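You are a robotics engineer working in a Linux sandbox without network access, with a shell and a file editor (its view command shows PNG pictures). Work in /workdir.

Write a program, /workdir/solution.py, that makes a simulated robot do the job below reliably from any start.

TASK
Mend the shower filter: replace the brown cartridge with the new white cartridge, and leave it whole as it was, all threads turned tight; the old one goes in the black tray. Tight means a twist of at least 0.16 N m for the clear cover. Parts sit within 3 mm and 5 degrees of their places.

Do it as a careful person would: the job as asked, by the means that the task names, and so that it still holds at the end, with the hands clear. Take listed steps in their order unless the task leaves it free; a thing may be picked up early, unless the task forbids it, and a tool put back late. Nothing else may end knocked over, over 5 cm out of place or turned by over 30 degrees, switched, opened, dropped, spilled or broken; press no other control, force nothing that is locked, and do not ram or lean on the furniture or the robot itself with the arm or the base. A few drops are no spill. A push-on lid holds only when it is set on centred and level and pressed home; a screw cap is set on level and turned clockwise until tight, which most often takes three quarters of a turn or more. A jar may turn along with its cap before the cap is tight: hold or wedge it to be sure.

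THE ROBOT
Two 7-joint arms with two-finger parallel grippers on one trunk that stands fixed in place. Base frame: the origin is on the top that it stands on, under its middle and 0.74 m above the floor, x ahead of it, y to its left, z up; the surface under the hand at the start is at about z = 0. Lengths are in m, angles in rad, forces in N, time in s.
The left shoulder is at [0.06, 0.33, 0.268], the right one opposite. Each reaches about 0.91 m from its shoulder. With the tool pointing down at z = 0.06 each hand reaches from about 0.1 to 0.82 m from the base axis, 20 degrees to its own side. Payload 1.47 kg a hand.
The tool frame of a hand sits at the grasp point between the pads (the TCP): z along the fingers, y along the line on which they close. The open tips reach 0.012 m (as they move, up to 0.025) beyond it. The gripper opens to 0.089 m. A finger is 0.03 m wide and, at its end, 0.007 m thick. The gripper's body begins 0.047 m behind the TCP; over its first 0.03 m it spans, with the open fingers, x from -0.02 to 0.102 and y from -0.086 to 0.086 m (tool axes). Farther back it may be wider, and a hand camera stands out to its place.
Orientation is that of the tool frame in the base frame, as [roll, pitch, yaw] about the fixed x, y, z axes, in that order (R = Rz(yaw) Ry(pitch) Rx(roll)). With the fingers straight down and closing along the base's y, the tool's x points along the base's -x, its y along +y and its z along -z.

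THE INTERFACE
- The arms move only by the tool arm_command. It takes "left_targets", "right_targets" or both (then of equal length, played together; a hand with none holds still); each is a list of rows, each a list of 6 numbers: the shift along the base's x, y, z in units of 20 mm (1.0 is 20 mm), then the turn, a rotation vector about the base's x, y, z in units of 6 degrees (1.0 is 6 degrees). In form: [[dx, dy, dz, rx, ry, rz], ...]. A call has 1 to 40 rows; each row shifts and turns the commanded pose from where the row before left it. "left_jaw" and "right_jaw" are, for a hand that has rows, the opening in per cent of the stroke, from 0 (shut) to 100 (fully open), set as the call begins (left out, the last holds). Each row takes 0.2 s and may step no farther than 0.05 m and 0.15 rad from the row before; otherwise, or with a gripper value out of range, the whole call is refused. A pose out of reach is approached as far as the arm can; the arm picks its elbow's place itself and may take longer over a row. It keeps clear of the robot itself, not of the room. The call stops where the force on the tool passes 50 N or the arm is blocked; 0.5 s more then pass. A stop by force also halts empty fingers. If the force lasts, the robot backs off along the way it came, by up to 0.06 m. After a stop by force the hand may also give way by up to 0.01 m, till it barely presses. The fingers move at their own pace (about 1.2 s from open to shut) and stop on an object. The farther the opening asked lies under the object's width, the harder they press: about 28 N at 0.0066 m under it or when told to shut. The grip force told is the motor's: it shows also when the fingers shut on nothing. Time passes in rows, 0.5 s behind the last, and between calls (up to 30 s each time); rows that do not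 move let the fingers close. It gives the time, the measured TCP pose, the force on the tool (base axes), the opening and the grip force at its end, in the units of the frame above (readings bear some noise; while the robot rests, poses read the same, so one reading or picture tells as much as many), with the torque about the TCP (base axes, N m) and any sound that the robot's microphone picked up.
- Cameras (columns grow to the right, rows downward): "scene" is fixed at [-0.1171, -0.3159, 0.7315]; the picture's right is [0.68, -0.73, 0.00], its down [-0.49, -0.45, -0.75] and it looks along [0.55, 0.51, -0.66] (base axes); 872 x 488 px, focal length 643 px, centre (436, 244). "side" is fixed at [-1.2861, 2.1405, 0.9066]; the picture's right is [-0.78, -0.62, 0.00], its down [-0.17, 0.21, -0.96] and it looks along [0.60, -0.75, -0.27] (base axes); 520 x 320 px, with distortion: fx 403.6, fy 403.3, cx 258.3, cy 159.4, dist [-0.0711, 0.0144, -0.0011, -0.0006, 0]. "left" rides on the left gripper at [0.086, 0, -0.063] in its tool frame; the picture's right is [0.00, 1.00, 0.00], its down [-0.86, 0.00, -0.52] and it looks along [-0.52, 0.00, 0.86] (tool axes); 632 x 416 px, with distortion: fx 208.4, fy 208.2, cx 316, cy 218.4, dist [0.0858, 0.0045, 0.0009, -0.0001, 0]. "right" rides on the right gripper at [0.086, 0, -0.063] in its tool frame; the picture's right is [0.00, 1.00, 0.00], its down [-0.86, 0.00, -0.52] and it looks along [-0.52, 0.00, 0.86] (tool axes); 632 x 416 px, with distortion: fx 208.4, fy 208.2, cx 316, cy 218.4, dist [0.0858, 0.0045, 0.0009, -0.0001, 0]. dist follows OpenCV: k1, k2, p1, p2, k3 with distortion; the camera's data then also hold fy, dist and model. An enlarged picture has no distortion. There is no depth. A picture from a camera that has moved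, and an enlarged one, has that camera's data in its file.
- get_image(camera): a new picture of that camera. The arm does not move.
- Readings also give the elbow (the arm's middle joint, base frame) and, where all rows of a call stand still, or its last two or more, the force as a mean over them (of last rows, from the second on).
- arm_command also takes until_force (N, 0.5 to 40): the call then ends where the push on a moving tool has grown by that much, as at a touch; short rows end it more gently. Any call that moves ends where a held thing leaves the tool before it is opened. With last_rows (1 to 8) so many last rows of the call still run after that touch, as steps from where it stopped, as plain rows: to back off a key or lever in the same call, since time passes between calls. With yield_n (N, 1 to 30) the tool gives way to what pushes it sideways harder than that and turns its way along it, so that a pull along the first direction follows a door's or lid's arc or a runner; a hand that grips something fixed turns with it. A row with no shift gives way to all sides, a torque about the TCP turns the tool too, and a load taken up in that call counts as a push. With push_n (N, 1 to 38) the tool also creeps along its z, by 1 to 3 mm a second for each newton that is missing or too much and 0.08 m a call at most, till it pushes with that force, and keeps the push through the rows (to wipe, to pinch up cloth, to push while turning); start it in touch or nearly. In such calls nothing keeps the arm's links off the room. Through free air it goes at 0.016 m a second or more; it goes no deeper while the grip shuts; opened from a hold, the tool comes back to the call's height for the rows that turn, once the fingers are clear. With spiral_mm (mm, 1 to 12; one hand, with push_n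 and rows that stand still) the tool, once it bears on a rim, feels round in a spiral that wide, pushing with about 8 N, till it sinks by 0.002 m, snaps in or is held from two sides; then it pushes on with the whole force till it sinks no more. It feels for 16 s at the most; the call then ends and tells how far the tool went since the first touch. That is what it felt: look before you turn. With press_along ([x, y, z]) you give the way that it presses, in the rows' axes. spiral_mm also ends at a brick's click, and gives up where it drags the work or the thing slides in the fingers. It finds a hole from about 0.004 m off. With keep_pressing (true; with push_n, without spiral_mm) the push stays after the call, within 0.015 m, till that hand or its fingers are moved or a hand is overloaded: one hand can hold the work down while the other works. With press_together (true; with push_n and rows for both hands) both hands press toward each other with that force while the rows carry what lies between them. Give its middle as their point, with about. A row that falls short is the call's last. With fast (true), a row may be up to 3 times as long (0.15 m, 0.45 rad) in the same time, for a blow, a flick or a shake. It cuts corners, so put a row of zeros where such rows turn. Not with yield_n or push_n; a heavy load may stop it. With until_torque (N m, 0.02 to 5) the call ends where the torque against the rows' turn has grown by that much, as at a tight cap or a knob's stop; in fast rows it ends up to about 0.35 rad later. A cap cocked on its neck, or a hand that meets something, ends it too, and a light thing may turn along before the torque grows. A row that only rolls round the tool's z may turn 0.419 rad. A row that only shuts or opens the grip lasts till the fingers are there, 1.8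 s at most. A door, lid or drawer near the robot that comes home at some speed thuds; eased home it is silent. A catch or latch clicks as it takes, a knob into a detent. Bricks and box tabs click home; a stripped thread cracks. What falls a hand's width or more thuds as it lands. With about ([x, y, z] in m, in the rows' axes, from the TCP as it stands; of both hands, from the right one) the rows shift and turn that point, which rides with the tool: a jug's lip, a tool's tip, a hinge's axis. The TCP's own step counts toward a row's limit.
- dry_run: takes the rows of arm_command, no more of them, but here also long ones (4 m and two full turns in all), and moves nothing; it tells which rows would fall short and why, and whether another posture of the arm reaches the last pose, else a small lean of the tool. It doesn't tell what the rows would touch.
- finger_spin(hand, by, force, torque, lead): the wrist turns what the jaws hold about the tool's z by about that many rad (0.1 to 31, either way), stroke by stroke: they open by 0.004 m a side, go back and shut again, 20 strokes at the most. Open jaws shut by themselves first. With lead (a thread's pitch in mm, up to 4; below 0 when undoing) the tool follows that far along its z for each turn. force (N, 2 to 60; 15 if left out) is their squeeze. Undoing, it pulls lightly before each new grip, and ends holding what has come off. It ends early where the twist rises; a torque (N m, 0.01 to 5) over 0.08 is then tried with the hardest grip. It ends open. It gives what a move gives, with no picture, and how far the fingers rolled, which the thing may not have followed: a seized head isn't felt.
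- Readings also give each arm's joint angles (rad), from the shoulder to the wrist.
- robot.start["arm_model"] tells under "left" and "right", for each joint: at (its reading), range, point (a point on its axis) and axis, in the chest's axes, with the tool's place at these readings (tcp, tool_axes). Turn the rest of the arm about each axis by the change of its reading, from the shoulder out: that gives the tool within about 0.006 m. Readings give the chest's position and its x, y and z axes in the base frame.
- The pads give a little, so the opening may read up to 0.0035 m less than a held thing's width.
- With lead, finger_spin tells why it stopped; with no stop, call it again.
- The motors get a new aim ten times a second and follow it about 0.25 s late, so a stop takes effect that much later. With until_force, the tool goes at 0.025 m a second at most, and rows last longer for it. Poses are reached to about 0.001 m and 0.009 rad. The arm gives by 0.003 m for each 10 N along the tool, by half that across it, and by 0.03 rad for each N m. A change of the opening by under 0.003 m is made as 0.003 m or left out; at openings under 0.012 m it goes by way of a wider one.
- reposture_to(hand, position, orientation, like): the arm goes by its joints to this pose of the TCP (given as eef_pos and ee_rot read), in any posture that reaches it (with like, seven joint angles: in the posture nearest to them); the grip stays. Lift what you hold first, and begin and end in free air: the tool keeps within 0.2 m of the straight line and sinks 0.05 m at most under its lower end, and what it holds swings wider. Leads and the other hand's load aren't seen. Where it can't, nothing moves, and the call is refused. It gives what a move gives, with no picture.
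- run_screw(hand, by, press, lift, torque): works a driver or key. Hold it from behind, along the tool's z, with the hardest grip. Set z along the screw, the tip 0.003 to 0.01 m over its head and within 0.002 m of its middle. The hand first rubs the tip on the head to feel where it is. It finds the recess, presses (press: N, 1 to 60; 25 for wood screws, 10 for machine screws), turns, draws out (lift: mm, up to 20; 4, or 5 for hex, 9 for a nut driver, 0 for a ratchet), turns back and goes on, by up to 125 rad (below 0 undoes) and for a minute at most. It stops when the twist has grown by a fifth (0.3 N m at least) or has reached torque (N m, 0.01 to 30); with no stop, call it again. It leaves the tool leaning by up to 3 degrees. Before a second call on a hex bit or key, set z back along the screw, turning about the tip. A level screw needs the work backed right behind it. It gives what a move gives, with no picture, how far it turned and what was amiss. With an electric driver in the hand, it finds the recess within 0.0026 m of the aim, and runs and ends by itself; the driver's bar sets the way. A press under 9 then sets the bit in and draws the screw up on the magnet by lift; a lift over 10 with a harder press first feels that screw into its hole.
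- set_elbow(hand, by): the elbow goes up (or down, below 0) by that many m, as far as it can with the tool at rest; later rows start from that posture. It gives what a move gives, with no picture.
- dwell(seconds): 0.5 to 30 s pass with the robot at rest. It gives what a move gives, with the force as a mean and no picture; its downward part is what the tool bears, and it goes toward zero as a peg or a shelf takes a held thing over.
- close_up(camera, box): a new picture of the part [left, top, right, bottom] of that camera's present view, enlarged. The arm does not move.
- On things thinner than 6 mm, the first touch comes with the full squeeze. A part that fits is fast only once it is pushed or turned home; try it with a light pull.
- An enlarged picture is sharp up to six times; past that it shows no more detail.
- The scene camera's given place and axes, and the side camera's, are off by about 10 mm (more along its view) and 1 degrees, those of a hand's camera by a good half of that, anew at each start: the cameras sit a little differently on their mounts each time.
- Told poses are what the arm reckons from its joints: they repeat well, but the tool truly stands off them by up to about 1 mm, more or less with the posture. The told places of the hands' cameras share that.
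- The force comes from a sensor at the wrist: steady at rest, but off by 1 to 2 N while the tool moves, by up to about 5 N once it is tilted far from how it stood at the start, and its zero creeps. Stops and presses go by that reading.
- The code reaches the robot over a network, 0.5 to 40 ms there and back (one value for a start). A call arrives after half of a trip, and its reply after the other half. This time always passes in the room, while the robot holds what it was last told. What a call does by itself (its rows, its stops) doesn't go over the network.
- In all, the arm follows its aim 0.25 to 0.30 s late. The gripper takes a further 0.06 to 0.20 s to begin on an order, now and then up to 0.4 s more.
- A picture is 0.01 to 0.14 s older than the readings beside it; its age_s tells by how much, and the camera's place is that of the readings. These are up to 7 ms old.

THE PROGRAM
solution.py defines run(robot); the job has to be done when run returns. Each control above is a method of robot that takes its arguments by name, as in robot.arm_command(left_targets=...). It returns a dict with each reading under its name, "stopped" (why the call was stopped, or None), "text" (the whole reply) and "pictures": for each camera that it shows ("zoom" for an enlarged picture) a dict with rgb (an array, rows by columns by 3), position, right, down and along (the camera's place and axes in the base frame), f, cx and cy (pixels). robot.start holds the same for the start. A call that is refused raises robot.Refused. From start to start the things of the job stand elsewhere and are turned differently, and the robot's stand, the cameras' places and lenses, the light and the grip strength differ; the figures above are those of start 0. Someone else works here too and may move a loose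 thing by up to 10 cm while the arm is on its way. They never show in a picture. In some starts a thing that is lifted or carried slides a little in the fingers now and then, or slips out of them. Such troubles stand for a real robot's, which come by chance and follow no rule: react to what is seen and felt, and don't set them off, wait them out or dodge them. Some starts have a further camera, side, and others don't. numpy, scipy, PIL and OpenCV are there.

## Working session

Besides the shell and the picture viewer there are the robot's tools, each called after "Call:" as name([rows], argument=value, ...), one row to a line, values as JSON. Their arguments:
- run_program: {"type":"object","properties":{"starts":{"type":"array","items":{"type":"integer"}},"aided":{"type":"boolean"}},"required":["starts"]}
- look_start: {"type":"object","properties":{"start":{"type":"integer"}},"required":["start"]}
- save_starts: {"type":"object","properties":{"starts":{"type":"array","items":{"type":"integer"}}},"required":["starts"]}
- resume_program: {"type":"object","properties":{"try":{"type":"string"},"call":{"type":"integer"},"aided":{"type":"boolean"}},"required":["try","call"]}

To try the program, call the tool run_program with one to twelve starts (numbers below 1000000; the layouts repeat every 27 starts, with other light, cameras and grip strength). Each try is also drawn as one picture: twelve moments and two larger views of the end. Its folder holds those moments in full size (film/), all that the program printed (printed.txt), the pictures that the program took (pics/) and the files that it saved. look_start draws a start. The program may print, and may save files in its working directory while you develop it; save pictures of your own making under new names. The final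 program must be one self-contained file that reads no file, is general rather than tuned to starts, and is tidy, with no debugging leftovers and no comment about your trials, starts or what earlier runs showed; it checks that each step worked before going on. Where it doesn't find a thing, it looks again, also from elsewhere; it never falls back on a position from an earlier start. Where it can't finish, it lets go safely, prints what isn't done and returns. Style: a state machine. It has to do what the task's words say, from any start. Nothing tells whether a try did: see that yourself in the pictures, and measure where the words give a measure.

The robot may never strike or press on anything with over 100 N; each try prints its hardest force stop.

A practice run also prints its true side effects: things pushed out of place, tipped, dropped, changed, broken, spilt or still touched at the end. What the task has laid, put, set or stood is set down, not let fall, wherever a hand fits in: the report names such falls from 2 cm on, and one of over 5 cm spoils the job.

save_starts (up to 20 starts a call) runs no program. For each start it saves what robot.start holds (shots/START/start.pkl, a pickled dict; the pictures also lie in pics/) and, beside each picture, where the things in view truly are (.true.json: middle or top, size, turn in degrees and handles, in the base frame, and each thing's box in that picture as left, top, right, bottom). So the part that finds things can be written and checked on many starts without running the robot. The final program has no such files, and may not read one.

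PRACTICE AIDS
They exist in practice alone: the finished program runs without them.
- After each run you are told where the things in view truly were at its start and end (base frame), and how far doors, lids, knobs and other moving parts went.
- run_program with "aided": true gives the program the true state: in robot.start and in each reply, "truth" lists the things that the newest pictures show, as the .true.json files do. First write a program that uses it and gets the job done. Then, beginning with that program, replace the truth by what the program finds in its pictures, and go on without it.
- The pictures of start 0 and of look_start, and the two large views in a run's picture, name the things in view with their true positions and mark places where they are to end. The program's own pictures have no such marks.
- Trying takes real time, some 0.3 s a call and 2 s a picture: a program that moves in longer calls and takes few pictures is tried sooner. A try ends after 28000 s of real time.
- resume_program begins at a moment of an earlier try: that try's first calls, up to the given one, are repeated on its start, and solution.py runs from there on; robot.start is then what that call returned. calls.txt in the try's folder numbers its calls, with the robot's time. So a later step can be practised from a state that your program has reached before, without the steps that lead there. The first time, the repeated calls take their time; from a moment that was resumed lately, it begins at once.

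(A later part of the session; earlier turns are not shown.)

Call:
run_program(starts=[23,24,25,26], aided=true)

```text
start 23: the program ran to its end; ended at 1025 s after 794 calls; force stops 0; side effects: filter old was dropped, not set down; filter bell was dropped, not set down; filter new was dropped, not set down; picture: runs/027_start23/film.png
truly, at the start (base frame, m): shower filter body middle [0.503, 0.093, 0.024], turned 64.0 degrees; white cartridge middle [0.468, -0.084, 0.054], turned 83.0 degrees; steel sieve middle [0.503, 0.093, 0.087], turned 64.0 degrees; red seal middle [0.503, 0.093, 0.097], turned 64.0 degrees; clear cover middle [0.503, 0.093, 0.078], turned 64.0 degrees; brown cartridge middle [0.503, 0.093, 0.061], turned 64.0 degrees; black tray top [0.487, 0.317, 0.005], turned 58.0 degrees; spares tray middle [0.433, -0.125, 0.008], turned 83.0 degrees; shower filter leaflet middle [0.181, 0.025, 0.133], turned 91.0 degrees; black tray middle [0.487, 0.317, 0.011], turned 58.0 degrees
truly, at the end (base frame, m): shower filter body middle [0.518, 0.107, 0.024], turned 84.0 degrees; white cartridge middle [0.518, 0.106, 0.061], turned 86.0 degrees; steel sieve middle [0.518, 0.106, 0.087], turned -11.0 degrees; red seal middle [0.518, 0.106, 0.097], turned 46.0 degrees; clear cover middle [0.518, 0.107, 0.078], turned -10.0 degrees; brown cartridge middle [0.488, 0.32, 0.054], turned 75.0 degrees; black tray top [0.487, 0.317, 0.005], turned 58.0 degrees; folding card middle [0.163, -0.69, 0.132], turned 90.0 degrees; toy boat middle [0.5, -0.45, 0.018], turned 160.0 degrees; black tray middle [0.487, 0.317, 0.011], turned 58.0 degrees
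INJECTED drop cover park/set_down/settle/glide [0.4126 0.0422 0.1496]
park: the cover slipped from the fingers
pull: the seal slipped from the fingers
INJECTED drop sieve park/travel/swing [0.5111 0.1028 0.1499]
park: the sieve slipped from the fingers
INJECTED drop brown cartridge pull/withdraw/glide [0.5133 0.1046 0.1494]
park: the brown cartridge slipped from the fingers
pick: the brown cartridge is not at its place
pick: the white cartridge slipped from the fingers
pick: the right hand has no proper grip on the seal
Done: the cartridge is replaced and the cover tightened with at least 0.24 N m.
SUMMARY calls 794 pictures 270 setbacks {('PARK', 'cover'): 1, ('PULL', 'seal'): 1, ('PARK', 'sieve'): 1, ('PARK', 'brown cartridge'): 1, ('PICK', 'brown cartridge'): 1, ('PICK', 'white cartridge'): 1, ('PICK', 'seal'): 1} cpu 129

start 24: the program ran to its end; ended at 723 s after 490 calls; force stops 0; side effects: none; picture: runs/027_start24/film.png
truly, at the start (base frame, m): shower filter body middle [0.232, 0.117, 0.024], turned -111.0 degrees; white cartridge middle [0.232, 0.264, 0.054], turned -89.0 degrees; steel sieve middle [0.232, 0.117, 0.087], turned -111.0 degrees; red seal middle [0.232, 0.117, 0.097], turned -111.0 degrees; clear cover middle [0.232, 0.117, 0.078], turned -111.0 degrees; brown cartridge middle [0.232, 0.117, 0.061], turned -111.0 degrees; black tray top [0.221, -0.052, 0.005], turned -80.0 degrees; shower filter leaflet middle [0.551, 0.095, 0.133], turned -98.0 degrees; black tray middle [0.221, -0.052, 0.011], turned -80.0 degrees; spares tray middle [0.261, 0.31, 0.008], turned -89.0 degrees; toy boat middle [0.2, 0.65, 0.018], turned -20.0 degrees
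truly, at the end (base frame, m): shower filter body middle [0.239, 0.109, 0.024], turned -51.0 degrees; white cartridge middle [0.238, 0.109, 0.061], turned -142.0 degrees; steel sieve middle [0.239, 0.109, 0.087], turned -176.0 degrees; red seal middle [0.239, 0.108, 0.097], turned 165.0 degrees; clear cover middle [0.239, 0.109, 0.078], turned -91.0 degrees; brown cartridge middle [0.223, -0.05, 0.054], turned -39.0 degrees; black tray top [0.221, -0.052, 0.005], turned -80.0 degrees; spares tray middle [0.261, 0.31, 0.008], turned -89.0 degrees; toy boat middle [0.2, 0.65, 0.018], turned -20.0 degrees
INJECTED drop brown cartridge pull/withdraw/glide [0.2386 0.1112 0.1491]
discard: the brown cartridge slipped from the fingers
pick: the white cartridge slipped from the fingers
Done: the cartridge is replaced and the cover tightened with at least 0.22 N m.
SUMMARY calls 490 pictures 126 setbacks {('DISCARD', 'brown cartridge'): 1, ('PICK', 'white cartridge'): 1} cpu 71

start 25: the program ran to its end; ended at 828 s after 563 calls; force stops 0; side effects: none; picture: runs/027_start25/film.png
truly, at the start (base frame, m): shower filter body middle [0.231, 0.117, 0.024], turned -41.0 degrees; white cartridge middle [0.291, 0.301, 0.054], turned -82.0 degrees; steel sieve middle [0.231, 0.117, 0.087], turned -41.0 degrees; clear cover middle [0.231, 0.117, 0.078], turned -41.0 degrees; brown cartridge middle [0.231, 0.117, 0.061], turned -41.0 degrees; black tray top [0.28, -0.052, 0.005], turned -118.0 degrees; shower filter leaflet middle [0.595, 0.216, 0.133], turned -85.0 degrees; spares tray middle [0.314, 0.349, 0.008], turned -82.0 degrees; black tray middle [0.28, -0.052, 0.011], turned -118.0 degrees; toy boat middle [0.25, 0.7, 0.018], turned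 -20.0 degrees
truly, at the end (base frame, m): shower filter body middle [0.243, 0.105, 0.024], turned -64.0 degrees; white cartridge middle [0.243, 0.105, 0.061], turned 148.0 degrees; steel sieve middle [0.243, 0.104, 0.087], turned -75.0 degrees; red seal middle [0.242, 0.104, 0.097], turned -64.0 degrees; clear cover middle [0.243, 0.105, 0.078], turned -46.0 degrees; brown cartridge middle [0.279, -0.054, 0.054], turned 125.0 degrees; black tray top [0.28, -0.052, 0.005], turned -118.0 degrees; spares tray middle [0.314, 0.349, 0.008], turned -82.0 degrees; toy boat middle [0.25, 0.7, 0.018], turned -20.0 degrees
INJECTED drop cover park/set_down/settle/glide [0.1348 0.0093 0.1518]
park: the cover slipped from the fingers
  REFUSED reposture_to it found no way there; nothing moved [1.569786169074823, -0.607465029538174, -0.32029491173903224, 2.595978761854638, -9.941208902147597e-05, 1.7285248013833643, 0.3127794506468584]
  REFUSED reposture_to it found no way there; nothing moved [1.3805474471648922, -0.5557683510813067, -0.21001272228692913, 2.572796008907167, -9.759149243753493e-05, 1.7291773188526942, 0.18934279127509512]
  REFUSED reposture_to it found no way there; nothing moved [1.6679758420737913, -0.5444398480027256, -0.3898423058651929, 2.5455307942991805, -9.558038759564247e-05, 1.7013539473274977, 0.34381974445557884]
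  REFUSED reposture_to it found no way there; nothing moved [0.47860868667496637, -0.8022384090813108, 0.023978601354170282, 2.738530036795221, 0.3014138335794904, 1.7627774650512607, 0.463071741321059]
  REFUSED reposture_to it found no way there; nothing moved [1.1186443501442658, -0.6772737939826117, 0.27063499069086994, 2.6440779187914814, -0.00010354603842093081, 1.7594644370621444, -0.29155464820292387]
INJECTED drop brown cartridge pull/withdraw/jaw/rest [0.2379 0.1108 0.1502]
discard: the brown cartridge slipped from the fingers
INJECTED drop seal fit/settle/glide [0.2512 0.1293 0.1515]
fit: the seal slipped from the fingers
Done: the cartridge is replaced and the cover tightened with at least 0.20 N m.
SUMMARY calls 558 pictures 149 setbacks {('PARK', 'cover'): 1, ('DISCARD', 'brown cartridge'): 1, ('FIT', 'seal'): 1} cpu 86

start 26: the program ran to its end; ended at 792 s after 552 calls; force stops 0; side effects: none; picture: runs/027_start26/film.png
truly, at the start (base frame, m): shower filter body middle [0.202, 0.118, 0.024], turned -81.0 degrees; white cartridge middle [0.25, 0.275, 0.054], turned -90.0 degrees; steel sieve middle [0.202, 0.118, 0.087], turned -81.0 degrees; red seal middle [0.202, 0.118, 0.097], turned -81.0 degrees; clear cover middle [0.202, 0.118, 0.078], turned -81.0 degrees; brown cartridge middle [0.202, 0.118, 0.061], turned -81.0 degrees; black tray top [0.288, -0.111, 0.005], turned -102.0 degrees; shower filter leaflet middle [0.538, 0.197, 0.133], turned -97.0 degrees; spares tray middle [0.28, 0.32, 0.008], turned -90.0 degrees; black tray middle [0.288, -0.111, 0.011], turned -102.0 degrees; toy boat middle [0.2, 0.65, 0.018], turned -20.0 degrees
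truly, at the end (base frame, m): shower filter body middle [0.201, 0.114, 0.024], turned -130.0 degrees; white cartridge middle [0.2, 0.114, 0.061], turned -148.0 degrees; steel sieve middle [0.2, 0.113, 0.087], turned -152.0 degrees; red seal middle [0.2, 0.113, 0.097], turned -54.0 degrees; clear cover middle [0.201, 0.114, 0.078], turned -57.0 degrees; brown cartridge middle [0.293, -0.107, 0.054], turned 48.0 degrees; black tray top [0.288, -0.111, 0.005], turned -102.0 degrees; spares tray middle [0.28, 0.32, 0.008], turned -90.0 degrees; toy boat middle [0.2, 0.65, 0.018], turned -20.0 degrees
INJECTED drop cover park/travel/swing [0.203  0.1158 0.1503]
park: the cover slipped from the fingers
INJECTED drop seal pull/withdraw/stand_by/look_from/travel/swing [0.2002 0.1171 0.1485]
park: the seal slipped from the fingers
park: the seal slipped from the fingers
INJECTED drop sieve park/travel/swing [0.2009 0.1158 0.1506]
park: the sieve slipped from the fingers
Done: the cartridge is replaced and the cover tightened with at least 0.23 N m.
SUMMARY calls 552 pictures 162 setbacks {('PARK', 'cover'): 1, ('PARK', 'seal'): 2, ('PARK', 'sieve'): 1} cpu 94
```

```bash
cd /workdir/dev && grep -E "^(STATE|INJ|[a-z]+:)| T (white|brown|clear)" ../runs/027_start23/log.txt | sed 's/  */ /g' | cut -c1-100 | head -90; grep -c "leant\|blocked" ../runs/027*/log.txt
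```

```text
STATE survey None left cpu 0
STATE calibrate cover right cpu 17
STATE loosen cover right cpu 20
STATE unscrew cover right cpu 21
STATE park cover right cpu 21
 T clear cover [0.413, 0.042, 0.166] -132.0 0
 T brown cartridge [0.509, 0.101, 0.061] 105.0 0
INJECTED drop cover park/set_down/settle/glide [0.4126 0.0422 0.1496]
park: the cover slipped from the fingers
STATE recover cover right cpu 26
STATE search cover right cpu 26
 T white cartridge [0.484, -0.119, 0.054] 66.0 0
 T clear cover [0.377, -0.117, 0.034] 80.0 90
STATE pick cover right cpu 36
STATE park cover right cpu 37
 T clear cover [0.388, -0.043, 0.198] 5.0 14
 T clear cover [0.388, -0.061, 0.048] 6.0 0
STATE pull seal right cpu 41
pull: the seal slipped from the fingers
STATE recover seal right cpu 44
STATE search seal right cpu 44
STATE pull seal right cpu 48
STATE park seal right cpu 56
STATE pick sieve right cpu 59
STATE park sieve right cpu 60
INJECTED drop sieve park/travel/swing [0.5111 0.1028 0.1499]
park: the sieve slipped from the fingers
STATE recover sieve right cpu 62
STATE search sieve right cpu 62
STATE pick sieve right cpu 73
STATE park sieve right cpu 74
STATE pull brown cartridge right cpu 76
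INJECTED drop brown cartridge pull/withdraw/glide [0.5133 0.1046 0.1494]
STATE discard brown cartridge right cpu 79
STATE park brown cartridge right cpu 79
park: the brown cartridge slipped from the fingers
STATE recover brown cartridge right cpu 79
STATE search brown cartridge right cpu 79
 T brown cartridge [0.513, 0.104, 0.074] 115.0 2
STATE calibrate brown cartridge left cpu 88
STATE pick brown cartridge left cpu 91
pick: the brown cartridge is not at its place
STATE recover brown cartridge left cpu 92
STATE search brown cartridge left cpu 92
STATE pull brown cartridge right cpu 101
STATE discard brown cartridge right cpu 104
STATE park brown cartridge right cpu 104
 T brown cartridge [0.422, 0.226, 0.201] 106.0 0
 T brown cartridge [0.435, 0.203, 0.049] 106.0 0
STATE pick brown cartridge left cpu 105
STATE discard brown cartridge left cpu 106
 T brown cartridge [0.466, 0.302, 0.198] 75.0 0
 T brown cartridge [0.488, 0.32, 0.054] 75.0 0
STATE pick white cartridge right cpu 107
pick: the white cartridge slipped from the fingers
STATE recover white cartridge right cpu 107
STATE search white cartridge right cpu 107
STATE pick white cartridge right cpu 114
STATE fit white cartridge right cpu 115
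 T white cartridge [0.49, 0.105, 0.199] 111.0 0
 T white cartridge [0.515, 0.104, 0.061] 110.0 1
STATE press white cartridge right cpu 116
STATE pick sieve right cpu 117
 T white cartridge [0.516, 0.102, 0.061] 111.0 0
STATE fit sieve right cpu 118
STATE press sieve right cpu 119
STATE pick seal right cpu 120
pick: the right hand has no proper grip on the seal
STATE recover seal right cpu 120
STATE pick seal right cpu 120
STATE fit seal right cpu 121
STATE press seal right cpu 122
STATE pick cover right cpu 123
STATE fit cover right cpu 124
 T clear cover [0.497, 0.086, 0.193] 16.0 0
 T clear cover [0.517, 0.103, 0.087] 16.0 0
STATE screw cover right cpu 126
STATE tighten cover right cpu 127
 T white cartridge [0.519, 0.107, 0.061] 94.0 0
 T clear cover [0.519, 0.108, 0.078] 16.0 0
STATE check cover right cpu 127
STATE finish cover right cpu 129
../runs/027_start23/log.txt:0
../runs/027_start24/log.txt:0
../runs/027_start25/log.txt:0
../runs/027_start26/log.txt:0
```

```bash
cd /workdir/dev; wc -l src/*.py; cat g.sh; ls /workdir/runs | tail -5; grep -n "slipped\|no proper\|INJECT\|inject" /workdir/runs/027_start23/log.txt | head -20
```

```text
   82 src/debug.py
  555 src/p1.py
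  312 src/p2a.py
  256 src/p2b.py
  661 src/p3.py
   39 src/stub.py
 1905 total
#!/bin/bash
# g.sh RUN pattern before after [exclude]
grep -m1 -B$3 -A$4 -E "$2" /workdir/runs/$1/log.txt | sed 's/  */ /g; s/\[ /[/g; s/ \]/]/g; s/\/glide//; s/\/rest//; s/ t [0-9.]* / /; s/ q \[[^]]*\]//; s/: the force on the tool changed//; s/.stopped.: //; s/[a-z_]*\/\([a-z_]*\/[a-z_]*\) /\1 /' | grep -v -E "${5:-close_up}" | cut -c1-150
026_start23
027_start23
027_start24
027_start25
027_start26
142:INJECTED drop cover park/set_down/settle/glide [0.4126 0.0422 0.1496]
144:park: the cover slipped from the fingers
243:pull: the seal slipped from the fingers
366:INJECTED drop sieve park/travel/swing [0.5111 0.1028 0.1499]
368:park: the sieve slipped from the fingers
523:INJECTED drop brown cartridge pull/withdraw/glide [0.5133 0.1046 0.1494]
530:park: the brown cartridge slipped from the fingers
837:pick: the white cartridge slipped from the fingers
1037:pick: the right hand has no proper grip on the seal
```

```bash
cd /workdir/dev; cat src/debug.py
```

```text
# ---- development only
import pickle, sys, time, traceback
np.set_printoptions(precision=4, suppress=True, linewidth=220)
NAMES={BODY:'shower filter body',OLD:'brown cartridge',NEW:'white cartridge',SIEVE:'steel sieve',SEAL:'red seal',COVER:'clear cover',SCRAP:'black tray',SPARES:'spares tray',LEAFLET:'shower filter leaflet'}
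TRUTH={}; RECORD=[]
INJECT={OLD:.3,NEW:.3,SIEVE:.1,SEAL:.1,COVER:.3}; MAXDROPS=3; SEED=2
def true_thing(k):
    t=TRUTH[NAMES[k]]; c=np.array(t['centre'])
    if k in PARTS: return Thing(k,c-Z*PARTS[k].height/2)
    return Thing(k,at_height(c,0),turn(Z,t['yaw']*DEG))
class Proxy:
    def __init__(s,robot): s._r=robot; s.start=robot.start; s.Refused=robot.Refused; s.n=0; s.job=None; s.drops=[]; s.rng=np.random.default_rng(int(robot.start['pictures']['scene']['rgb'][::50,::50].sum()) if SEED is None else SEED+int(1e4*abs(robot.start['pictures']['scene']['position'][0]))); s.see(robot.start)
    def see(s,r):
        for t in r.get('truth') or []:
            if 'centre' in t and t['name'] in NAMES.values():
                o=TRUTH.get(t['name'])
                if o and (norm(np.array(o['centre'])-t['centre'])>0.0025 or abs(o['tilt']-t['tilt'])>1 or (abs(o['yaw']-t['yaw'])>2 and t['name'] in (NAMES[BODY],NAMES[SCRAP],NAMES[SPARES],NAMES[LEAFLET]))): print('      T',t['name'],t['centre'],t['yaw'],t['tilt'])
                TRUTH[t['name']]=t
    def inject(s,who):
        arm=s.job.arm
        if not (INJECT and arm.load) or arm.carried().bottom<0.115: return
        if s.rng.random()<INJECT.get(arm.load.kind,0) and s.drops.count(arm.load.kind)<1 and len(s.drops)<MAXDROPS:
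            s.drops.append(arm.load.kind); print('INJECTED drop',arm.load.kind,'/'.join(who),arm.carried().foot)
            for jaw in (min(100,100*(arm.opening+0.02)/STROKE),0): s._r.arm_command(**{arm.side+'_targets':[[0]*6],arm.side+'_jaw':jaw}); s.n+=1
    def __getattr__(s,name):
        def call(**kw):
            s.n+=1
            who=[f.name for f in traceback.extract_stack()[:-1] if f.name not in('run','call','rows','<module>','<lambda>','<genexpr>','take','main','traced','_run_code','_run_module_as_main')]; full=who; who=who[-4:]
            if name in('arm_command','reposture_to'): s.inject(full)
            try: r=getattr(s._r,name)(**kw)
            except s.Refused as e: s.n-=1; print('  REFUSED',name,e,kw.get('like')); raise
            J=s.job
            if name in('get_image','close_up'):
                s.see(r); p=dict(next(iter(r['pictures'].values()))); p['rgb']=cv2.imencode('.png',p['rgb'])[1]
                arm=next(a for a in J.arms if a.side==kw['camera'])
                RECORD.append(dict(n=s.n,who=[w for w in full if w!='look'],zoom=name=='close_up',side=arm.side,pic=p,truth={k:TRUTH.get(v) for k,v in NAMES.items()},
                    readings={k:v for k,v in arm.readings.items() if k.startswith(('left_','right_'))},stack=list(J.stack),part=J.part,mount=arm.mount.copy(),
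                    load=arm.load and (arm.load.kind,arm.load.foot,arm.load.axes),things={k:(t.foot.copy(),t.axes.copy()) for k,t in J.things.items()}))
                print('  #%d'%s.n,'/'.join(who),name)
                return r
            side=kw.get('hand') or ('left' if 'left_targets' in kw else 'right'); g=lambda k:np.array(r[side+'_'+k])
            extra={k:(str(v)[11:18]+str(v)[28:60] if k=='stopped' else str(v)[:90]) for k,v in r.items() if not (k.startswith(('left_','right_','stopped in')) or k in('text','truth','pictures','clock','chest position','chest axes','stops so far') or 'allow a turn' in k) and v is not None}
            if 'like' in kw and np.abs(g('joint angles')-kw['like']).max()>0.1: extra['unlike']=np.round(g('joint angles')-kw['like'],2)
            print('  #%d'%s.n,'/'.join(who),side[0],'t',r['clock'],g('eef_pos'),'F',g('force'),'Mz',g('moment')[2],'w',g('grip_width'),g('finger_force'),'q',np.round(g('joint angles'),1),extra or '')
            return r
        return call
def run(robot):
    OUT=sys.stdout; sys.stdout=LOG=open('log.txt','w',buffering=1)
    p=Proxy(robot); p.job=job=Job(p)
    for st in State:
        n=st.name.lower()
        if hasattr(job,n) and n!='decide':
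            def wrapit(f,n):
                def traced(): print('STATE',n,job.part,job.arm.side,'cpu %.0f'%time.process_time()); return f()
                return traced
            setattr(job,n,wrapit(getattr(job,n),n))
    def err(t):
        if NAMES[t.kind] not in TRUTH: return t.foot
        T=TRUTH[NAMES[t.kind]]; c=np.array(T['centre'])
        if t.kind in PARTS: return '%s e%s tilt %.0f/%s'%(t.kind[:5],np.round(1000*(t.middle-c),1),t.tilt/DEG,T['tilt'])
        return '%s e%s yaw %.0f'%(t.kind[:5],np.round(1000*(t.foot-c)[:2],1),wrap(2*(bearing(t.axes[:,0])-T['yaw']*DEG))/2/DEG)
    def spy(obj,n,show):
        f=getattr(obj,n)
        def traced(*a,**k): r=f(*a,**k); print('      V',n,*show(r,*a,**k)); return r
        setattr(obj,n,traced)
    S=job.scene; FIT=[]; m0=View.match
    def m1(*a,**k): r=m0(*a,**k); FIT.append(round(r[1],2)); return r
    View.match=m1
    spy(S,'sight',lambda r,*a,**k:('fit %.2f'%r.fit,err(r.group[0]),err(r.group[-1]) if len(r.group)>1 else ''))
    spy(S,'inspect',lambda r,arm:('fit',*FIT[-2:],err(arm.carried()),'load',arm.load.foot,arm.load.axes[:,2]))
    spy(S,'discover',lambda r,v:(r,*[err(t) for k,t in S.things.items() if k not in S.stack]))
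    spy(S,'calibrate',lambda r,arm,s:(arm.mount,err(S.things[BODY])))
    s0=sift
    def s1(*a,**k): r=s0(*a,**k); print('      V sift',len(a[2]),*['%.2f'%x[0] for x in r],err(r[0][1][0])); return r
    globals()['sift']=s1
    try: job.run()
    except Exception: traceback.print_exc(file=sys.stdout)
    pickle.dump(dict(start={k:v for k,v in robot.start.items() if k!='pictures'},record=RECORD),open('record.pkl','wb'))
    print('.\n'*0,end=''); LOG.close(); sys.stdout=OUT; print(*[l for l in open('log.txt') if not l.startswith((' ','STATE')) or 'REFUSED' in l][-12:],sep='',end='')
    print('SUMMARY calls',p.n,'pictures',len(RECORD),'setbacks',{(k[0].name,k[1]):v for k,v in job.setbacks.items() if v},'cpu %.0f'%time.process_time())
```

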